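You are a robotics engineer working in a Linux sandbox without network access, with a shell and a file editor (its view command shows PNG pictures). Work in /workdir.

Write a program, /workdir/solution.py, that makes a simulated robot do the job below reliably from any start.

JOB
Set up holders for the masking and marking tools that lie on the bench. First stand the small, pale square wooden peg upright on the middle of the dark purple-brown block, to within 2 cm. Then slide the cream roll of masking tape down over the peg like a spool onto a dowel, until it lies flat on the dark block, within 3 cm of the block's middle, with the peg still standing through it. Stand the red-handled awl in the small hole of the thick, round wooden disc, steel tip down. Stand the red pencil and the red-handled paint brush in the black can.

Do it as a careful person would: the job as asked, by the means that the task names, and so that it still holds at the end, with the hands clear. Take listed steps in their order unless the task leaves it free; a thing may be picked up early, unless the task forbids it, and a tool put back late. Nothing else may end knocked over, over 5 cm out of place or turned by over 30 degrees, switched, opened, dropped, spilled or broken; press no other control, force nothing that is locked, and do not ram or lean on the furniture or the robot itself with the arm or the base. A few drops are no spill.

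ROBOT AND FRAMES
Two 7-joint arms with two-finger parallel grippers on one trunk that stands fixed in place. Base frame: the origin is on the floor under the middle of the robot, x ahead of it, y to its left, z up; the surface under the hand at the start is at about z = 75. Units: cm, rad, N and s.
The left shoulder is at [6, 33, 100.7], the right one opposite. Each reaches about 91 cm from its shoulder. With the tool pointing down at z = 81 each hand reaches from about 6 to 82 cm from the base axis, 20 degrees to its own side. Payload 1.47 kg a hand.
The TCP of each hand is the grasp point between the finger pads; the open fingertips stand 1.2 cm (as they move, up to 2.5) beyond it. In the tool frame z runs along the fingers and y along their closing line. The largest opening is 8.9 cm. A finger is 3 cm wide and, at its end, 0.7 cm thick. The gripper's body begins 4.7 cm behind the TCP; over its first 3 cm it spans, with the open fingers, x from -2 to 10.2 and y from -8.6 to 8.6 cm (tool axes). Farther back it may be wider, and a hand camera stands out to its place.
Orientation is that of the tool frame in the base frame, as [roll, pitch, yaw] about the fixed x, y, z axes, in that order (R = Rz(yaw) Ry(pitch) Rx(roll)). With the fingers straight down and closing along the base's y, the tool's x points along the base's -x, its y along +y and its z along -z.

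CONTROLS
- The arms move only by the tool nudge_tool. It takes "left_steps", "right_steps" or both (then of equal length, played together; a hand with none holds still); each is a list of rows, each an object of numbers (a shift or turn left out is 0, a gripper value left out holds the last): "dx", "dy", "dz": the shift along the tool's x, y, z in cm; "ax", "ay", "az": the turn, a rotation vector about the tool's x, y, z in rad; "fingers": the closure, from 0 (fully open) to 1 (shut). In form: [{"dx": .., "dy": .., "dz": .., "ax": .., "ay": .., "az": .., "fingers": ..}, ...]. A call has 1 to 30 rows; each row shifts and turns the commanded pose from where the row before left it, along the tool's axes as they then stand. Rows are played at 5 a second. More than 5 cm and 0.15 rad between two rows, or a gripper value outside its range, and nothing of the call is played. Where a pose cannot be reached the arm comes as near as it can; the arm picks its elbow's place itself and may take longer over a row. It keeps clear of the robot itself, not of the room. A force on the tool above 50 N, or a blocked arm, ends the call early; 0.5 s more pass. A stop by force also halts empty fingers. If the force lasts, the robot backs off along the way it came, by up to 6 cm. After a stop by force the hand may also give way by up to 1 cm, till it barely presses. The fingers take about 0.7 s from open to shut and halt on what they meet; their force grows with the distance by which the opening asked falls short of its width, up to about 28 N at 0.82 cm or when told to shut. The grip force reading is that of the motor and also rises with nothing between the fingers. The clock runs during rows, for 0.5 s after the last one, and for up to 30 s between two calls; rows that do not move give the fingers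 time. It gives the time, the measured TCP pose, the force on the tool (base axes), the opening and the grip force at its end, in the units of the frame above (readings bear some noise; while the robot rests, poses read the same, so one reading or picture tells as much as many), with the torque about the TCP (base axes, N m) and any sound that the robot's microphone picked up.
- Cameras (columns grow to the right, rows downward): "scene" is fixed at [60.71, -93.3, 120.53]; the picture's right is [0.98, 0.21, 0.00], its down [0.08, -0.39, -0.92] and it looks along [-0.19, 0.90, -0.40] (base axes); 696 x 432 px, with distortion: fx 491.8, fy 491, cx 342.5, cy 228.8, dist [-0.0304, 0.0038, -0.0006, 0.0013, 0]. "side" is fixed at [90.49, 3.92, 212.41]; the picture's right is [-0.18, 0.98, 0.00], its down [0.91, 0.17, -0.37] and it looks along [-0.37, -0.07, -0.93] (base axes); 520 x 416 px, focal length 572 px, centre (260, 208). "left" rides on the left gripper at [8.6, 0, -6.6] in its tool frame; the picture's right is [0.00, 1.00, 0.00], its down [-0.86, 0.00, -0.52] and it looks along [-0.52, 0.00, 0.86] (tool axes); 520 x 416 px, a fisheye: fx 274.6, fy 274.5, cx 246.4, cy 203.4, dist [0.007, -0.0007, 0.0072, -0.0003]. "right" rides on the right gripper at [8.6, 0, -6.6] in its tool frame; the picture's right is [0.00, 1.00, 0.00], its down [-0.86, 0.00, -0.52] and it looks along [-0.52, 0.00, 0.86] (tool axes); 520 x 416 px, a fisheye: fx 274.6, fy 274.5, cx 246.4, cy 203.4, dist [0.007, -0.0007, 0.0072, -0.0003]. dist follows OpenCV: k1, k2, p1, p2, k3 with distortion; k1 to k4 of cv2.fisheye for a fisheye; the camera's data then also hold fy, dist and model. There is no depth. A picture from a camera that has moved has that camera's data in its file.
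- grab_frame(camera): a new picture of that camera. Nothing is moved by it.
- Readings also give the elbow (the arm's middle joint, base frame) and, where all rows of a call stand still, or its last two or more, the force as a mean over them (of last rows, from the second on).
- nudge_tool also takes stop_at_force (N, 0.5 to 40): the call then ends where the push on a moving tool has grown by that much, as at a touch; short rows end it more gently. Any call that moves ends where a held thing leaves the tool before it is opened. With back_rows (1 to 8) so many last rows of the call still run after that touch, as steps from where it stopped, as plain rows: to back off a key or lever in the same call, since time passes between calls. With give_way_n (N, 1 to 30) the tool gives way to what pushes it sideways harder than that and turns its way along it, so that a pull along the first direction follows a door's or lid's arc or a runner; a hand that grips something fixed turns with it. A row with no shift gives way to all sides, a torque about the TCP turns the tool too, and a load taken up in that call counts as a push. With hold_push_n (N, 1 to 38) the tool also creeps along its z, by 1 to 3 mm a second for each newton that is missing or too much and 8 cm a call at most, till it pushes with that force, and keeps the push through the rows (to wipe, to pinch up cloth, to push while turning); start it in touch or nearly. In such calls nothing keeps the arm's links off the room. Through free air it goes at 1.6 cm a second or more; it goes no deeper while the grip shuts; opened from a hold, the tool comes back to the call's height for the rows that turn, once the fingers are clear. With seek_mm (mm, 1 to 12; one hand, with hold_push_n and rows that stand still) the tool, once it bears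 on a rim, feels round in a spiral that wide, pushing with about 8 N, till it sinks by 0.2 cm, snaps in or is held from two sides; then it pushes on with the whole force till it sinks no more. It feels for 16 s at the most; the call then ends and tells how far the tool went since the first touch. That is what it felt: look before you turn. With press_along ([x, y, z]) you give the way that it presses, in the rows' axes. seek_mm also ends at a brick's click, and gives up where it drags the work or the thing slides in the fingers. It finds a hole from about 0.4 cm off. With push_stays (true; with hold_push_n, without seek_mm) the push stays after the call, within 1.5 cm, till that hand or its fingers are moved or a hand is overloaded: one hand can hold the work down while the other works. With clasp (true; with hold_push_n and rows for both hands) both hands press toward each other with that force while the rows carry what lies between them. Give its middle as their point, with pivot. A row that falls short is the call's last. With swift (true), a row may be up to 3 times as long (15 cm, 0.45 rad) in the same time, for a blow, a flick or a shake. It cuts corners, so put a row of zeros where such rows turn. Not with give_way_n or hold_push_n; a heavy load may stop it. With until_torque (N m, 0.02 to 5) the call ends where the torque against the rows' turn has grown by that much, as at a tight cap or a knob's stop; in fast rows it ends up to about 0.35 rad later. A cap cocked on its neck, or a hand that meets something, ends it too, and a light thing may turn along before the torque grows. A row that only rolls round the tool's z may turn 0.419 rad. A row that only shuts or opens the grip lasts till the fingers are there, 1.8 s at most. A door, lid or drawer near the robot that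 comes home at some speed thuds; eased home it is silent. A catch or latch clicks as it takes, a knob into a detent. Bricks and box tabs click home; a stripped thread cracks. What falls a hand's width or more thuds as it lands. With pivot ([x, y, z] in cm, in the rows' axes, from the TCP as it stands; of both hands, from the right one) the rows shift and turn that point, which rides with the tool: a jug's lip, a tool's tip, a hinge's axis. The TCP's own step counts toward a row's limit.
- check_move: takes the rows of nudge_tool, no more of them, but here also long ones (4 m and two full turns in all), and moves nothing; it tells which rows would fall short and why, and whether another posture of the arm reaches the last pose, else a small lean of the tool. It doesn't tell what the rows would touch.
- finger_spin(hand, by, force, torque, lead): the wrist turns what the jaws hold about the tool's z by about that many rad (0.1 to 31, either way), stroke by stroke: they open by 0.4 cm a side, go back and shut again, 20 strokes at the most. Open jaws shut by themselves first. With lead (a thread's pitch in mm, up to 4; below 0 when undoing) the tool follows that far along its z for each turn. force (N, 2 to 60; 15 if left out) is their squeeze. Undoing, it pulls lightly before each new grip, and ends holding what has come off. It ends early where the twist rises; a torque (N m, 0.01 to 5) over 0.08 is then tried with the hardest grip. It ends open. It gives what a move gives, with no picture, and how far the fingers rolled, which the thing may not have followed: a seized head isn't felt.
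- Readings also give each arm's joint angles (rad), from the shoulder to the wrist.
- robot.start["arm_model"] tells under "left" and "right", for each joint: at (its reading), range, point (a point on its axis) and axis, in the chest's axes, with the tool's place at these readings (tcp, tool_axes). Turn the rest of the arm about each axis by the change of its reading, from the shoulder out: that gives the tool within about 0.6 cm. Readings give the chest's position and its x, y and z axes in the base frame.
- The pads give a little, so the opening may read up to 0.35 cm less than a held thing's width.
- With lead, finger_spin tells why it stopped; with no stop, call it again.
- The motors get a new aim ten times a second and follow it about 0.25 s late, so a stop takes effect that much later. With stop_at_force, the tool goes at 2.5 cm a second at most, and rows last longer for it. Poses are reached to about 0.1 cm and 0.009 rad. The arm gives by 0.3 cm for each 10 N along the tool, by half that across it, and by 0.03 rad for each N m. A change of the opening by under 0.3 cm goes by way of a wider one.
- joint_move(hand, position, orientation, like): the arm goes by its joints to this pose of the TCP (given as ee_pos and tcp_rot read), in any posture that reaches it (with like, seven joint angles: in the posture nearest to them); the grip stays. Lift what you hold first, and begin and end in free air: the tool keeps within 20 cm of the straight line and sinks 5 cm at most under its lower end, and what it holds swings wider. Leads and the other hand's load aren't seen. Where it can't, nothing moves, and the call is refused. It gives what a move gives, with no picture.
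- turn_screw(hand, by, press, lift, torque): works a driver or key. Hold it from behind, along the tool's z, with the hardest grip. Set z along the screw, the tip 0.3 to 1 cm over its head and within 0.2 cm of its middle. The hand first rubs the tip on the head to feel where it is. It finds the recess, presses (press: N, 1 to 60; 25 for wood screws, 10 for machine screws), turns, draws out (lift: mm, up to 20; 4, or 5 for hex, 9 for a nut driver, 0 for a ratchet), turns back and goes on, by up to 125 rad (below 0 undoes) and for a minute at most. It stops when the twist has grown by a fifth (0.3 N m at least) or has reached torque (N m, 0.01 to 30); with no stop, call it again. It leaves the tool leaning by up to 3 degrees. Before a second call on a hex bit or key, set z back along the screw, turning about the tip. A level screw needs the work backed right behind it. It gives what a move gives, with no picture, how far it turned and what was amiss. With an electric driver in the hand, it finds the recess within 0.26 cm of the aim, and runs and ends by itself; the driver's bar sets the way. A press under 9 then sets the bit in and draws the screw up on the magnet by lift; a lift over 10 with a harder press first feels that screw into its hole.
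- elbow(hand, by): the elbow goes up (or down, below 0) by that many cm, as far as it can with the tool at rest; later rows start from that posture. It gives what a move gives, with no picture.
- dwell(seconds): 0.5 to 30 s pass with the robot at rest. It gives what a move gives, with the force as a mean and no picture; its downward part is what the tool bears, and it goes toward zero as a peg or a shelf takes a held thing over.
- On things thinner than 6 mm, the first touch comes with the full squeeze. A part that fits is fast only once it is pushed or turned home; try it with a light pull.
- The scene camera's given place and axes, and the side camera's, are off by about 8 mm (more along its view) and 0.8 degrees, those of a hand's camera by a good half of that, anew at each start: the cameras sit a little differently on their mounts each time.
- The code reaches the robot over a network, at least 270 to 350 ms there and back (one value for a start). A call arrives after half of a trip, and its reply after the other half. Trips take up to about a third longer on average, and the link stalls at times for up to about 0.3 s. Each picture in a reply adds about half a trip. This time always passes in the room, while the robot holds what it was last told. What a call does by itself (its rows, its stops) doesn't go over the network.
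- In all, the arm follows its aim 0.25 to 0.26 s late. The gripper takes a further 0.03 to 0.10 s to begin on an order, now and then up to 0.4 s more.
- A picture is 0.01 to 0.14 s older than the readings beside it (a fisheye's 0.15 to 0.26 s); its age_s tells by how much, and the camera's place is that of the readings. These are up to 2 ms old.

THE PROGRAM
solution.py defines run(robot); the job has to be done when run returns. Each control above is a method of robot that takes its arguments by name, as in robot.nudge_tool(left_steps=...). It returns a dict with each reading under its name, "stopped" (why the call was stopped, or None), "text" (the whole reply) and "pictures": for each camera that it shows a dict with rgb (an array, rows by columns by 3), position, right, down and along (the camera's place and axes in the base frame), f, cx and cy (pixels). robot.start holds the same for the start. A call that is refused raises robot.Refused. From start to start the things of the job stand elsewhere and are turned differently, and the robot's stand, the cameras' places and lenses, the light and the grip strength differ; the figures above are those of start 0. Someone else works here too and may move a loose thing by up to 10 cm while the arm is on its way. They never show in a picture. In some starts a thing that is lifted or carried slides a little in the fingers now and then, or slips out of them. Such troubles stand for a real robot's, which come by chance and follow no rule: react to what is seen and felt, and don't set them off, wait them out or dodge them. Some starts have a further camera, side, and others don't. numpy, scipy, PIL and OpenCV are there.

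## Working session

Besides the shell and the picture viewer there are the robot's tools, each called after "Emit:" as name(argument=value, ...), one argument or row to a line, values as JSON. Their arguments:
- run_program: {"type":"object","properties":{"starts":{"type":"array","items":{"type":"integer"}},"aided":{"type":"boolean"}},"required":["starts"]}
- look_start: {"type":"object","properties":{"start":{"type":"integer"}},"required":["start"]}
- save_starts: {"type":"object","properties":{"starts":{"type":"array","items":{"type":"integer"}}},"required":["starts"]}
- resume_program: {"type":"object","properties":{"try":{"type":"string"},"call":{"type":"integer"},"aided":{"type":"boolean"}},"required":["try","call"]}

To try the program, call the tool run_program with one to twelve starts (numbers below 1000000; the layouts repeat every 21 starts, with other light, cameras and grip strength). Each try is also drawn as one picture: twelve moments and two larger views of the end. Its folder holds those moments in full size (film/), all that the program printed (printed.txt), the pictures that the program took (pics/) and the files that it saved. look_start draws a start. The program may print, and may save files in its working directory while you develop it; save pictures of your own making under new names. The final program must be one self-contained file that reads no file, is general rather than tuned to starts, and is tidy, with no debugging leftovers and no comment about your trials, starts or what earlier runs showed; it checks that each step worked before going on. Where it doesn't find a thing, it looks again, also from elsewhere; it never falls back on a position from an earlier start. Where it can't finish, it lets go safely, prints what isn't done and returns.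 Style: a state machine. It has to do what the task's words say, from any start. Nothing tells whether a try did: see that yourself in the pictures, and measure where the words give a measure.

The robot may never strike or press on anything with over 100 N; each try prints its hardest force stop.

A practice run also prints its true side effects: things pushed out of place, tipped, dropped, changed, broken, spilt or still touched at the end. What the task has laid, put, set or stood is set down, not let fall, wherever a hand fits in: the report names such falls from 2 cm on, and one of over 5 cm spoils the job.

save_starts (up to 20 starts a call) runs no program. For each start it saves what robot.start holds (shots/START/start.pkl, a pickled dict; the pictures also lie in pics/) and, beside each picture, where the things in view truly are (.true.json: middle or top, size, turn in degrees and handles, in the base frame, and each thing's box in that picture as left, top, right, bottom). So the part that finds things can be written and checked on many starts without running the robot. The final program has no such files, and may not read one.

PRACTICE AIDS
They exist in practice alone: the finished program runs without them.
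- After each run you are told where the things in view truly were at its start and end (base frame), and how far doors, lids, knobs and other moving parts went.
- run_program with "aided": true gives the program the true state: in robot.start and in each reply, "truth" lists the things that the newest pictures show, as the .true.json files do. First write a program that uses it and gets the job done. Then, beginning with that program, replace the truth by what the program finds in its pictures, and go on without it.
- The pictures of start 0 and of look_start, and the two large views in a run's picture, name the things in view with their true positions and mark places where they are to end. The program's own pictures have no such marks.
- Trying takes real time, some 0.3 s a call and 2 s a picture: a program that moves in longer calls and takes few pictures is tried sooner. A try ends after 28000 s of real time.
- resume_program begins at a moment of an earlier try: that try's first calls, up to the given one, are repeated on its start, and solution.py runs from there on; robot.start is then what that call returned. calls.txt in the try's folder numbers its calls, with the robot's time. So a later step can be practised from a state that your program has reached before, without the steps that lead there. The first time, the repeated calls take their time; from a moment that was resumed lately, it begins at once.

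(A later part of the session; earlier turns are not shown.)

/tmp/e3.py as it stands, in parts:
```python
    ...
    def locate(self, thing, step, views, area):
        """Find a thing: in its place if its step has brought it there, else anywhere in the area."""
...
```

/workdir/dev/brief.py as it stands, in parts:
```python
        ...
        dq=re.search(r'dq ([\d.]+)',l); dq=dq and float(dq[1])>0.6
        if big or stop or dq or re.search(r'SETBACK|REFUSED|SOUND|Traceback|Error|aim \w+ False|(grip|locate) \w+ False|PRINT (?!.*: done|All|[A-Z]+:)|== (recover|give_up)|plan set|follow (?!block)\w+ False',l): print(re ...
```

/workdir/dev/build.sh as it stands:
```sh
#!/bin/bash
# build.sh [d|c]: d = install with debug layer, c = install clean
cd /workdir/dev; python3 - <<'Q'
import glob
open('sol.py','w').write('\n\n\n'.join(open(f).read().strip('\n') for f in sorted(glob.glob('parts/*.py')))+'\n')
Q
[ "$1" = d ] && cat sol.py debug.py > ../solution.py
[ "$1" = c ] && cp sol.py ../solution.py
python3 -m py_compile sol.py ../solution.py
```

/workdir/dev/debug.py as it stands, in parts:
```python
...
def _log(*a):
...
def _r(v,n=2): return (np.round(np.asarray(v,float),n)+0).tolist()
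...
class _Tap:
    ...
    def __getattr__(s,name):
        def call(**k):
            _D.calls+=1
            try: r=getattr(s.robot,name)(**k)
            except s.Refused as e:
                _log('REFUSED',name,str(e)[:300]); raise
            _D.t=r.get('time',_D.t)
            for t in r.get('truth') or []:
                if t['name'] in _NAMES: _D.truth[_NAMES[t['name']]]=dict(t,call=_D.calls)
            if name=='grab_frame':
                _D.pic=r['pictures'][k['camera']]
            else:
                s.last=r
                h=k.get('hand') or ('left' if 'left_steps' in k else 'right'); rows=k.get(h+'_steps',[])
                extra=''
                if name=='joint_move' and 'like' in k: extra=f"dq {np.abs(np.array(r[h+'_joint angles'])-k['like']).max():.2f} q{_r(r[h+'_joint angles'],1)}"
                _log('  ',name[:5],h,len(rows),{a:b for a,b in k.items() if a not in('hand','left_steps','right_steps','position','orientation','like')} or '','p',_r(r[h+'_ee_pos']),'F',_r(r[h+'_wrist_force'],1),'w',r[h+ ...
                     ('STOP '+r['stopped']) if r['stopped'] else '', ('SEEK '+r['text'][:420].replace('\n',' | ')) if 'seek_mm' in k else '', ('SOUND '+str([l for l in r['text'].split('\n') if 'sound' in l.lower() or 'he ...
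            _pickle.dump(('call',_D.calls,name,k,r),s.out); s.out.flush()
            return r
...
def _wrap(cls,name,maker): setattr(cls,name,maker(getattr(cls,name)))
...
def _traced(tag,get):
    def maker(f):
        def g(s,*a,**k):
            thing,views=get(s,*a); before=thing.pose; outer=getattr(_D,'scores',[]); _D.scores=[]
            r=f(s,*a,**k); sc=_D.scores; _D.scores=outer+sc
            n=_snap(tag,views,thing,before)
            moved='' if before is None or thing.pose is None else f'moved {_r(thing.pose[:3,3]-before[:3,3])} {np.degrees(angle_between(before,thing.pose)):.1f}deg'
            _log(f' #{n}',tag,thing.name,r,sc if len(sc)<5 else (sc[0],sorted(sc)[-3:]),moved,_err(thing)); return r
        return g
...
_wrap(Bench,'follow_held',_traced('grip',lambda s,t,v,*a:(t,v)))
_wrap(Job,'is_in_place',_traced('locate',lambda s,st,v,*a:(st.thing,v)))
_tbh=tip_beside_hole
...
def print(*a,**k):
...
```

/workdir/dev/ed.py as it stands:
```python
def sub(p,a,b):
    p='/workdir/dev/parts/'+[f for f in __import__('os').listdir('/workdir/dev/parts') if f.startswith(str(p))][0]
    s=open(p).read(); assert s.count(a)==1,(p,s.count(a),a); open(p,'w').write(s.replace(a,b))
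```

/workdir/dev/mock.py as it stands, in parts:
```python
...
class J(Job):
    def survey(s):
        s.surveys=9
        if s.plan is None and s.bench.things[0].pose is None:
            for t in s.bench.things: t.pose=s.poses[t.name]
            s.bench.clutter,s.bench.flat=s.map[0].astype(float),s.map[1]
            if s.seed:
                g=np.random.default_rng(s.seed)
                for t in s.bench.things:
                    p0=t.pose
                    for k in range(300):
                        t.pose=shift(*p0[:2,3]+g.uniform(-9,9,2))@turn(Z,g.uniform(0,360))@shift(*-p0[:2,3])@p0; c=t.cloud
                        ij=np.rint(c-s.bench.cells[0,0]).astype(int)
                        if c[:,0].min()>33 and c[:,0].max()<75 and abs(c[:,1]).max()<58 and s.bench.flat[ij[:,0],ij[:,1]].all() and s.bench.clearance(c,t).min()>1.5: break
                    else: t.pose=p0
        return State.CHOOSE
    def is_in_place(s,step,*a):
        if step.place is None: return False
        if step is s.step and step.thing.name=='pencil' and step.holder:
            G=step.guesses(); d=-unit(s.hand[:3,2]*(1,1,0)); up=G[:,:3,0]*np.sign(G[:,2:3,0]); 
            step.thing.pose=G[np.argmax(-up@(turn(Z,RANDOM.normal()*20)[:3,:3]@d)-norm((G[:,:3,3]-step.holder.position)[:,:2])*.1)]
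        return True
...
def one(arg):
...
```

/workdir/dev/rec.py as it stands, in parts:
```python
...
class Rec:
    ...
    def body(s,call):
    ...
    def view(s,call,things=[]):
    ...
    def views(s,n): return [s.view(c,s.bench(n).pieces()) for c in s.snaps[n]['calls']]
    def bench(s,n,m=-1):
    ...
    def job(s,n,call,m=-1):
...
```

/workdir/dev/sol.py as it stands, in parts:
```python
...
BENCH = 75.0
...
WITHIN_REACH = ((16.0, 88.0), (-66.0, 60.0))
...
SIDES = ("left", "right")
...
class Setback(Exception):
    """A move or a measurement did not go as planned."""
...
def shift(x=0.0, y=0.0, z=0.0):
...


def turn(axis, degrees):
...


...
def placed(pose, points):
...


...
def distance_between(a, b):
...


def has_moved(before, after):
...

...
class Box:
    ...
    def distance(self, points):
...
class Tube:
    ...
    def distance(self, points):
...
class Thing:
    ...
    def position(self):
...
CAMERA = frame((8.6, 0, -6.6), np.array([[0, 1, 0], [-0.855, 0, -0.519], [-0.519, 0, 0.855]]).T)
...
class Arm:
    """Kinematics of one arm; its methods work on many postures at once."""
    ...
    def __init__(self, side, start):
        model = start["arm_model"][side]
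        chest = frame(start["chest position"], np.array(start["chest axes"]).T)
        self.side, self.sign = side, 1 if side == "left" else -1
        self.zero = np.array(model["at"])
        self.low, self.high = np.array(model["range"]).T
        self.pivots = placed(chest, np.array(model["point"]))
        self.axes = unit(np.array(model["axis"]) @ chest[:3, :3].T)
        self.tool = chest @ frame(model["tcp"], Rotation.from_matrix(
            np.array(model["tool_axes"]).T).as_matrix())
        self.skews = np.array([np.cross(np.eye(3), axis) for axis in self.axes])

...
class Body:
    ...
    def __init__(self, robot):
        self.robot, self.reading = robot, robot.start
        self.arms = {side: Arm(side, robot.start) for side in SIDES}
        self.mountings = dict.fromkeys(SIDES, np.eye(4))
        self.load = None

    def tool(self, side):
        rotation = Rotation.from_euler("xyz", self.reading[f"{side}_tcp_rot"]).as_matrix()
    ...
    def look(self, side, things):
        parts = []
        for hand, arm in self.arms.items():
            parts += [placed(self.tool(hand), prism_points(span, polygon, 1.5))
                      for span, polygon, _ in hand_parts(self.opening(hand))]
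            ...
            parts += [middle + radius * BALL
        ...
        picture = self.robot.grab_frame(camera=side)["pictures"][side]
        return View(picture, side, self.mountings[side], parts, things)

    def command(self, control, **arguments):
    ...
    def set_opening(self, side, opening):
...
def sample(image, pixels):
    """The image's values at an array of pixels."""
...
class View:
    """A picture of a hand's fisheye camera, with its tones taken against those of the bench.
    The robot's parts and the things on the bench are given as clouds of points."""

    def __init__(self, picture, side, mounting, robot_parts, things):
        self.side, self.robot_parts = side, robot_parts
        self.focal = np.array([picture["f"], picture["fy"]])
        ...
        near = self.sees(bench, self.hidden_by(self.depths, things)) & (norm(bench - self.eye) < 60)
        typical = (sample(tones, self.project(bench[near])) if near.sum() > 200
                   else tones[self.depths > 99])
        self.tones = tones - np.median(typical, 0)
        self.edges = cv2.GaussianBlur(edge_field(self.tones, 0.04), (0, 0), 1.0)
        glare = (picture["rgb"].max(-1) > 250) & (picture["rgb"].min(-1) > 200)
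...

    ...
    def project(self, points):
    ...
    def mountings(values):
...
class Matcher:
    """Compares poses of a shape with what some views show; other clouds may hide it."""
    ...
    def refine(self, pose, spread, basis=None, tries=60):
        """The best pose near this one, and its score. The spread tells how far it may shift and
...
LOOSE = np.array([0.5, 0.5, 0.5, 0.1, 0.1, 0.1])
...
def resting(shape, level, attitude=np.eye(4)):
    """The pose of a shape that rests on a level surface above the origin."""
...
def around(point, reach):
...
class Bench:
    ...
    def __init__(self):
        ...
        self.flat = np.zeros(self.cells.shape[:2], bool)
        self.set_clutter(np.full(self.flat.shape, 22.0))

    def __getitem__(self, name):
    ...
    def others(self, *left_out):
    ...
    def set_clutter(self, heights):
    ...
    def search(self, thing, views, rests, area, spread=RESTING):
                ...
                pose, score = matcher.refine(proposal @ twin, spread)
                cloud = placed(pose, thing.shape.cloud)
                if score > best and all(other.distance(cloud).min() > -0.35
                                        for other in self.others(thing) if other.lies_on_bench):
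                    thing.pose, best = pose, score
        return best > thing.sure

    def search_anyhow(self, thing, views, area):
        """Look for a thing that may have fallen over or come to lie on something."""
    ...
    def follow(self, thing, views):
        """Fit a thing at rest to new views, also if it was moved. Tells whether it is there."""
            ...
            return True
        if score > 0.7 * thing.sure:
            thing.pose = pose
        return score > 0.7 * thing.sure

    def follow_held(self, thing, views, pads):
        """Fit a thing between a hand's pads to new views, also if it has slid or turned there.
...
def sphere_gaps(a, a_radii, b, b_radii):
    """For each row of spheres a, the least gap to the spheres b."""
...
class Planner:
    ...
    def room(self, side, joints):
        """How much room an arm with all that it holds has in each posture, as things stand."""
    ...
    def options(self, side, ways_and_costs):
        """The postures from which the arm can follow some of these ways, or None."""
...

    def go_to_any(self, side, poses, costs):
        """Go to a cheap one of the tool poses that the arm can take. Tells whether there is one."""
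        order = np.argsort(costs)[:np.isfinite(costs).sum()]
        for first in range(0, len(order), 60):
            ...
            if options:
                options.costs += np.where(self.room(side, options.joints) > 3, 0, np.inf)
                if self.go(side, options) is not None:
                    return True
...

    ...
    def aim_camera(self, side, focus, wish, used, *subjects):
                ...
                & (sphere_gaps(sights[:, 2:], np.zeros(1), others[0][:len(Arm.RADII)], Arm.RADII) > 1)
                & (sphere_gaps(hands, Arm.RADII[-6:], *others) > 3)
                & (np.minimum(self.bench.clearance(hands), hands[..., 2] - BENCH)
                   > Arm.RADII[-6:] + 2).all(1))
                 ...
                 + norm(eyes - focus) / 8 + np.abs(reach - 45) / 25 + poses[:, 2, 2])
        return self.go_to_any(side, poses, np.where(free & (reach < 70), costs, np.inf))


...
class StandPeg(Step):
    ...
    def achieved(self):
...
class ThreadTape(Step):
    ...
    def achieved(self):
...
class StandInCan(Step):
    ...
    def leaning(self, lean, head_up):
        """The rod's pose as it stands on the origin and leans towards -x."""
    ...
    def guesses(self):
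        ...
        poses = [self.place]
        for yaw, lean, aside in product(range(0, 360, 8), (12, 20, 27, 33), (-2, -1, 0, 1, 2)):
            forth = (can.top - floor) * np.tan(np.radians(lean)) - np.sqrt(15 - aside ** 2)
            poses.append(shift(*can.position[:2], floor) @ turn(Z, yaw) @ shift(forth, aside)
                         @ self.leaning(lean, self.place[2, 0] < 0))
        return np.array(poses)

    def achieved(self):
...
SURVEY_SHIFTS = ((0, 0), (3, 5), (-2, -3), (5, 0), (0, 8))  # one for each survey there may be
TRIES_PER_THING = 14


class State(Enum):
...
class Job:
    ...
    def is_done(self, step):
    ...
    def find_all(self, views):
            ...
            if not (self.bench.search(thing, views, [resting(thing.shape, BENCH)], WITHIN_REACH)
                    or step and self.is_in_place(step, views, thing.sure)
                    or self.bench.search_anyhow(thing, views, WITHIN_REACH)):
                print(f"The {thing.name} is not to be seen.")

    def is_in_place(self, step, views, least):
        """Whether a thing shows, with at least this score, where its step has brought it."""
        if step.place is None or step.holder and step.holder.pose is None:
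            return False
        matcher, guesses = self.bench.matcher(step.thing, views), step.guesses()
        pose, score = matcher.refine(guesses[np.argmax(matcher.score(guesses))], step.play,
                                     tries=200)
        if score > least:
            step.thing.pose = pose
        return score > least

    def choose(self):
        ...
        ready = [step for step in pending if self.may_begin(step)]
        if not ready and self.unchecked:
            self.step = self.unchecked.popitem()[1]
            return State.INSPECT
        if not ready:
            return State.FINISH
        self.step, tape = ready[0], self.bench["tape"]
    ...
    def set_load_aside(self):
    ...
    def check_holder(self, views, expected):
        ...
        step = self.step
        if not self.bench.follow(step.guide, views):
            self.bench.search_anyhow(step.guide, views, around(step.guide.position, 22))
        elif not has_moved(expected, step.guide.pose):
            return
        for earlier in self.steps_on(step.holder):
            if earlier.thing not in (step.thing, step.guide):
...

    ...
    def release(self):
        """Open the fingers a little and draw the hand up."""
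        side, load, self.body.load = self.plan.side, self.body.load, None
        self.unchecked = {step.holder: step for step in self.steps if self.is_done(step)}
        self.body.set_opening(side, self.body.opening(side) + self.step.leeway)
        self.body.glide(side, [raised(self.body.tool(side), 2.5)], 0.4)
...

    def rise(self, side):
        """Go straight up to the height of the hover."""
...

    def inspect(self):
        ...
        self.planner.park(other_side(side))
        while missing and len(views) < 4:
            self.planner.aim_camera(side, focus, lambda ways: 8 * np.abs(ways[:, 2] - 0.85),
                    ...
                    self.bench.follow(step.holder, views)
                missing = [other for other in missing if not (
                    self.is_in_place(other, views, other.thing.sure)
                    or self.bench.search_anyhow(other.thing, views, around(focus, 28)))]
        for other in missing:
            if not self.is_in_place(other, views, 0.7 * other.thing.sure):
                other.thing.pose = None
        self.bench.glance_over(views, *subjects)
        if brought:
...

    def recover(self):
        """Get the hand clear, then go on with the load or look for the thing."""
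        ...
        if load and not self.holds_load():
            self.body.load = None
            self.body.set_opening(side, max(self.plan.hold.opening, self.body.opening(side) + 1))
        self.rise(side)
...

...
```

```bash
cd /workdir/dev; cat > /tmp/e4.py <<'E'
from ed import sub
sub(40,'''    """A picture of a hand's fisheye camera, with its tones taken against those of the bench.
    The robot's parts and the things on the bench are given as clouds of points."""

    def __init__(self, picture, side, mounting, robot_parts, things):
''','''    """A picture of a hand's fisheye camera, with its tones taken against the bench's tone; the
    usual one serves if too little of the bench shows. The robot's parts and the things on the
    bench are given as clouds of points."""

    def __init__(self, picture, side, mounting, usual, robot_parts, things):
''')
sub(40,'''        typical = (sample(tones, self.project(bench[near])) if near.sum() > 200
                   else tones[self.depths > 99])
        self.tones = tones - np.median(typical, 0)
''','''        self.bench_tone = (np.median(sample(tones, self.project(bench[near])), 0)
                           if near.sum() > 300 else usual)
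        self.tones = tones - self.bench_tone
''')
sub(30,'''        self.load = None

''','''        self.bench_tones = dict.fromkeys(SIDES, np.float32([4.8, 0.2, 0.27]))
        self.load = None

''')
sub(30,'''        return View(picture, side, self.mountings[side], parts, things)
''','''        view = View(picture, side, self.mountings[side], self.bench_tones[side], parts, things)
        self.bench_tones[side] = (self.bench_tones[side] + view.bench_tone) / 2
        return view
''')
sub(30,'''        self.low, self.high = np.array(model["range"]).T
''','''        self.low, self.high = np.array(model["range"]).T
        self.low[1] = -1.25  # the upper arm is not to lean far back
''')
sub(60,'''        if score > 0.7 * thing.sure:
            thing.pose = pose
        return score > 0.7 * thing.sure

    def glance_over''','''        if score > 0.6 * thing.sure:
            thing.pose = pose
        return score > 0.6 * thing.sure

    def glance_over''')
sub(60,'''                cloud = placed(pose, thing.shape.cloud)
                if score > best and all(other.distance(cloud).min() > -0.35
                                        for other in self.others(thing) if other.lies_on_bench):
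                    thing.pose, best = pose, score
        return best > thing.sure
''','''                if score > best and self.is_plausible(thing, pose, score):
                    thing.pose, best = pose, score
        return best > thing.sure

    def is_plausible(self, thing, pose, score):
        """A match has to be clear of the bench and the other things. And it must not be a mere
        look-alike that already lay there when the thing was first seen elsewhere."""
        cloud = placed(pose, thing.shape.cloud)
        if cloud[:, 2].min() < BENCH - 0.5 or any(
                other.distance(cloud).min() < -0.35
                for other in self.others(thing) if other.lies_on_bench):
            return False
        if thing not in self.first_sights:
            return True
        origin, matcher = self.first_sights[thing]
        return distance_between(origin, pose) < 9 or matcher.refine(pose, LOOSE)[1] < 0.75 * score
''')
sub(60,'''        self.set_clutter(np.full(self.flat.shape, 22.0))
''','''        self.first_sights = {}  # for each thing, its first pose and a matcher on those views
        self.set_clutter(np.full(self.flat.shape, 22.0))
''')
sub(90,'''                    or step and self.is_in_place(step, views, thing.sure)
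                    or self.bench.search_anyhow(thing, views, WITHIN_REACH)):
                print(f"The {thing.name} is not to be seen.")

    def is_in_place(self, step, views, least):
        """Whether a thing shows, with at least this score, where its step has brought it."""
        if step.place is None or step.holder and step.holder.pose is None:
            return False
        matcher, guesses = self.bench.matcher(step.thing, views), step.guesses()
        pose, score = matcher.refine(guesses[np.argmax(matcher.score(guesses))], step.play,
                                     tries=200)
        if score > least:
            step.thing.pose = pose
        return score > least
''','''                    or step and self.fit_in_place(step, views)
                    or self.bench.search_anyhow(thing, views, WITHIN_REACH)):
                print(f"The {thing.name} is not to be seen.")
            elif thing not in self.bench.first_sights:
                self.bench.first_sights[thing] = thing.pose, Matcher(thing.shape, views, [])

    def fit_in_place(self, step, views):
        """Fit a thing to where its step has brought it. Returns the score, or 0 if it is poor."""
        if step.place is None or step.holder and step.holder.pose is None:
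            return 0
        matcher, guesses = self.bench.matcher(step.thing, views), step.guesses()
        pose, score = max((matcher.refine(guess, step.play, tries=200)
                           for guess in guesses[np.argsort(-matcher.score(guesses))[:4]]),
                          key=lambda fit: fit[1])
        if score < 0.7 * step.thing.sure:
            return 0
        step.thing.pose = pose
        return score
''')
sub(90,'''                missing = [other for other in missing if not (
                    self.is_in_place(other, views, other.thing.sure)
                    or self.bench.search_anyhow(other.thing, views, around(focus, 28)))]
        for other in missing:
            if not self.is_in_place(other, views, 0.7 * other.thing.sure):
                other.thing.pose = None
''','''                missing = [other for other in missing if not self.locate(other, views, focus)]
        for other in missing:
            other.thing.pose = None
''')
sub(90,'''        while missing and len(views) < 4:''','''        while missing and len(views) < LOOKS:''')
sub(90,'''TRIES_PER_THING = 14
''','''LOOKS = 4  # the most views for one inspection
TRIES_PER_THING = 14
''')
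sub(90,'''    def recover(self):''','''    def locate(self, step, views, focus):
        """Whether a step's thing is found, in its place or else nearby. A weak match in its place
        first calls for more views."""
        score = self.fit_in_place(step, views)
        if score:
            return score > step.thing.sure or len(views) == LOOKS
        return self.bench.search_anyhow(step.thing, views, around(focus, 28))

    def recover(self):''')
sub(90,'''            self.body.load = None
            self.body.set_opening(side, max(''','''            self.drop_load()
            self.body.set_opening(side, max(''')
sub(90,'''        side, load, self.body.load = self.plan.side, self.body.load, None
        self.unchecked = {step.holder: step for step in self.steps if self.is_done(step)}
''','''        side = self.plan.side
        self.drop_load()
''')
sub(90,'''    def rise(self, side):''','''    def drop_load(self):
        """Note that the hand is empty, and that what was done so far may have been disturbed."""
        self.body.load = None
        self.unchecked = {step.holder: step for step in self.steps if self.is_done(step)}

    def rise(self, side):''')
sub(90,'''        if not ready and self.unchecked:
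            self.step = self.unchecked.popitem()[1]
            return State.INSPECT
        if not ready:
''','''        for holder in list(self.unchecked):
            if not ready or holder is ready[0].holder:
                self.step = self.unchecked.pop(holder)
                return State.INSPECT
        if not ready:
''')
sub(90,'''        if not self.bench.follow(step.guide, views):
            self.bench.search_anyhow(step.guide, views, around(step.guide.position, 22))
        elif not has_moved(expected, step.guide.pose):
            return
''','''        if self.bench.follow(step.guide, views):
            if not has_moved(expected, step.guide.pose):
                return
        elif (not self.bench.search_anyhow(step.guide, views, around(step.guide.position, 22))
              and len(self.viewpoints) > 2):
            self.set_load_aside()
            step.guide.pose = None
            raise Setback(f"the {step.guide.name} is not to be seen")
''')
sub(80,'''        for yaw, lean, aside in product(range(0, 360, 8), (12, 20, 27, 33), (-2, -1, 0, 1, 2)):
            forth = (can.top - floor) * np.tan(np.radians(lean)) - np.sqrt(15 - aside ** 2)
            poses.append(shift(*can.position[:2], floor) @ turn(Z, yaw) @ shift(forth, aside)
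                         @ self.leaning(lean, self.place[2, 0] < 0))
        return np.array(poses)
''','''        yaws = np.array([shift(*can.position[:2], floor) @ turn(Z, yaw) for yaw in range(0, 360, 8)])
        for lean, aside in product((0, 8, 15, 22, 28, 34), np.linspace(-3.5, 3.5, 11)):
            forth = (can.top - floor) * np.tan(np.radians(lean)) - np.sqrt(15 - aside ** 2)
            if np.hypot(forth, aside) < can.shape.bore:
                poses += list(yaws @ shift(forth, aside) @ self.leaning(lean, self.place[2, 0] < 0))
        return np.array(poses)
''')
sub(70,'''    def go_to_any(self, side, poses, costs):
        """Go to a cheap one of the tool poses that the arm can take. Tells whether there is one."""
''','''    def go_to_any(self, side, poses, costs, focus=None):
        """Go to a cheap one of the tool poses that the arm can take, without coming between its
        own camera and a focus. Tells whether there is one."""
''')
sub(70,'''                options.costs += np.where(self.room(side, options.joints) > 3, 0, np.inf)
''','''                options.costs[self.room(side, options.joints) < 3] = np.inf
                if focus is not None:
                    tool, spheres = self.body.arms[side].spheres(options.joints)
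                    sights = np.linspace((tool @ CAMERA)[:, :3, 3], focus, 12, axis=1)
                    gaps = sphere_gaps(sights, np.zeros(1), spheres[:, :12], Arm.RADII[:12])
                    options.costs[gaps < 3] = np.inf
''')
sub(70,'''                & (sphere_gaps(hands, Arm.RADII[-6:], *others) > 3)
''','''                & (sphere_gaps(hands, Arm.RADII[-6:], *others) > 3) & (hands[..., 0].min(1) > 12)
''')
sub(70,"np.where(free & (reach < 70), costs, np.inf))","np.where(free & (reach < 70), costs, np.inf), focus)")
s=open('debug.py').read()
s=s.replace("_wrap(Job,'is_in_place'","_wrap(Job,'fit_in_place'").replace("_log('REFUSED',name,str(e)[:300])","_log('REFUSED',name,str(e)[:300],_r(k.get('like',0),1),_r(k.get('position',0),0))").replace("f' #{n}',tag,thing.name,r,","f' #{n}',tag,thing.name,r if tag!='locate' else round(float(r),2),")
open('debug.py','w').write(s)
s=open('mock.py').read()
s=s.replace("def is_in_place","def fit_in_place")
open('mock.py','w').write(s)
s=open('brief.py').read()
s=s.replace("(grip|locate) \\w+ False","grip \\w+ False|locate \\w+ 0.(0|[1-4]\\d?) \\[0").replace("|== (recover|give_up)","|== let_go|SEEK")
open('brief.py','w').write(s)
E
PYTHONPATH=. python3 /tmp/e4.py; bash build.sh; cat > t_inplace.py <<'E'
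from rec import *
import glob,time
for d in sorted(glob.glob('/workdir/runs/'+sys.argv[1])):
    R=Rec(d.split('/')[-1])
    for n,s in R.snaps.items():
        if s['tag']=='locate' and s['name'] in('pencil','brush') and len(s['calls'])==2 and s['before'][2,3]>80:
            j=R.job(n,s['calls'][-1]); st=[x for x in j.steps if x.thing.name==s['name']][0]; st.place=s['before']; old=st.thing.pose; t0=time.time()
            sc=j.fit_in_place(st,R.views(n)); tr=s['truth'][s['name']]['centre']
            print(d[-3:],n,s['name'],round(sc,2),'err',np.round(st.thing.position-tr,1),'old',np.round(old[:3,3]-tr,1),st.achieved(),'%.1fs'%(time.time()-t0))
E
python3 t_inplace.py '012*'
```

```text
210 55 pencil 0.81 err [-0.2  0.1  0.2] old [-0.1  0.   0.2] True 1.6s
210 71 pencil 0.61 err [-0.2  0.1  0.1] old [-0.1 -0.   0.1] True 1.2s
210 72 brush 0.73 err [-0.3 -0.   0.3] old [-0.3  0.   0.1] True 1.8s
216 60 pencil 0.74 err [-0.1 -0.1  0.2] old [-0.  -0.2  0.1] True 1.8s
216 68 pencil 0.79 err [-0.   0.1  0. ] old [-0.   0.1  0. ] True 1.8s
216 69 brush 0.58 err [0.6 0.7 0.2] old [ 0.5  0.8 -0.3] True 2.0s
221 48 pencil 0.79 err [-0.1 -0.3  0.1] old [-0.1 -0.2  0. ] True 1.7s
221 56 pencil 0.78 err [-0.1 -0.1  0.1] old [-0.1 -0.   0.1] True 1.4s
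221 57 brush 0.51 err [ 0.1 -0.2  0.4] old [ 0.8 -1.  -0.2] True 1.3s
222 41 pencil 0.82 err [0.1 0.  0.1] old [0.1 0.3 0.4] True 1.5s
222 54 pencil 0.54 err [ 0.1 -1.   0.8] old [-0.3 -0.1  0.1] True 1.7s
222 55 brush 0.74 err [-0.3 -0.   0.3] old [-0.1  0.   0.4] True 1.9s
223 62 pencil 0.79 err [-0.1 -0.   0. ] old [-0.1 -0.   0. ] True 1.6s
223 72 pencil 0.65 err [-0.2 -0.1 -0. ] old [-0.   0.   0.1] True 1.6s
223 73 brush 0.59 err [ 0.  -0.1  0.3] old [-0.1  0.4  0.3] True 1.6s
224 120 pencil 0.8 err [-0.1  0.2  0.3] old [-0.1  0.   0.1] True 1.5s
224 128 pencil 0.6 err [-0.3  1.2  0.7] old [-2.5 -0.6 -0.4] True 1.7s
224 131 brush 0.65 err [-0.3  0.   0.2] old [-0.3  0.1  0.2] True 1.6s
225 43 pencil 0.84 err [-0.  -0.1  0.1] old [-0.  -0.1  0.1] True 1.5s
225 51 pencil 0.62 err [-0.1 -0.2  0. ] old [-0.1 -0.2 -0. ] True 1.6s
225 52 brush 0.59 err [-0.  -0.1  0.4] old [ 0.9 -0.3  0.2] True 1.7s
226 45 pencil 0.8 err [-0.1 -0.1  0. ] old [-0.1 -0.1  0. ] True 2.1s
226 53 pencil 0.61 err [-0.  -0.2  0.1] old [-0.1  0.3  0.2] True 2.0s
226 54 brush 0.71 err [-0.4 -0.   0.1] old [-0.4 -0.1  0.1] True 1.7s
227 53 pencil 0.82 err [-0.1  0.2  0.1] old [-0.   0.2  0.2] True 1.7s
227 63 pencil 0.77 err [-0.1  0.   0.1] old [-0.2 -0.1  0. ] True 1.5s
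227 64 brush 0.55 err [-0.1  0.1  0.7] old [-0.1  0.2  0.2] True 1.6s
228 45 pencil 0.64 err [ 0.1 -0.   0.2] old [ 0.1 -0.   0.2] True 1.5s
228 58 pencil 0.67 err [0.1 0.  0. ] old [-0.3 -0.1  0.2] True 1.4s
228 59 brush 0.56 err [ 0.6 -0.1  0.3] old [0.  0.  0.5] True 1.2s
229 48 pencil 0.87 err [-0.1  0.1  0.1] old [-0.2  0.1  0.1] True 1.5s
229 56 pencil 0.79 err [-0.2 -0.   0.1] old [-0.2 -0.   0.1] True 1.7s
229 57 brush 0.62 err [-0.2 -0.   0.5] old [ 2.7  2.1 -1.1] True 1.6s
230 47 pencil 0.83 err [ 0.  -0.1  0.1] old [ 0.  -0.1  0.1] True 1.6s
230 55 pencil 0.79 err [0.1 0.1 0. ] old [-0.   0.4  0.4] True 1.6s
230 56 brush 0.54 err [1.2 0.3 0.6] old [-0.3 -0.6 -0.2] True 1.9s
```

```bash
cd /workdir/dev; export OMP_NUM_THREADS=1 OPENBLAS_NUM_THREADS=1; sed -i 's/R=Rec(f.\*_start{name}. if ._. not in name else name)/R=Rec(sorted(glob.glob(f"\/workdir\/runs\/*_start{name}"))[-1].split("\/")[-1])/' mock.py; python3 - <<'E'
s=open('mock.py').read()
s=s.replace("                    p0=t.pose\n","                    p0=t.pose\n                    if t.name=='peg' and s.seed%2: p0=shift(*p0[:2,3])@resting(t.shape,BENCH,turn(Y,90))\n")
open('mock.py','w').write(s)
E
P=2 timeout 3000 python3 mock.py 1,2 211 212 214 217 220 222 223 225 226 227 228 229 230 > /tmp/mock1.txt 2>&1; grep -c "All done" /tmp/mock1.txt; grep -v "^  stand\|^  slide\|^ time\|All done" /tmp/mock1.txt | cut -c1-260
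```

```text
Still running in the background as job /tmp/bash_jobs.1000/e00c881fdfd5 (pid 4711).
```

```bash
cd /workdir; cat /tmp/bash_jobs.1000/e00c881fdfd5/stdout | tail -30; cat /tmp/bash_jobs.1000/e00c881fdfd5/rc; wc /tmp/mock1.txt; wc -l dev/parts/* solution.py
```

```text
  167  3163 15311 /tmp/mock1.txt
   135 dev/parts/10_head.py
   173 dev/parts/20_shapes.py
   219 dev/parts/30_body.py
   183 dev/parts/40_views.py
   156 dev/parts/50_fitting.py
   144 dev/parts/60_bench.py
   297 dev/parts/70_planner.py
   260 dev/parts/80_steps.py
   411 dev/parts/90_job.py
  2071 solution.py
  4049 total
```

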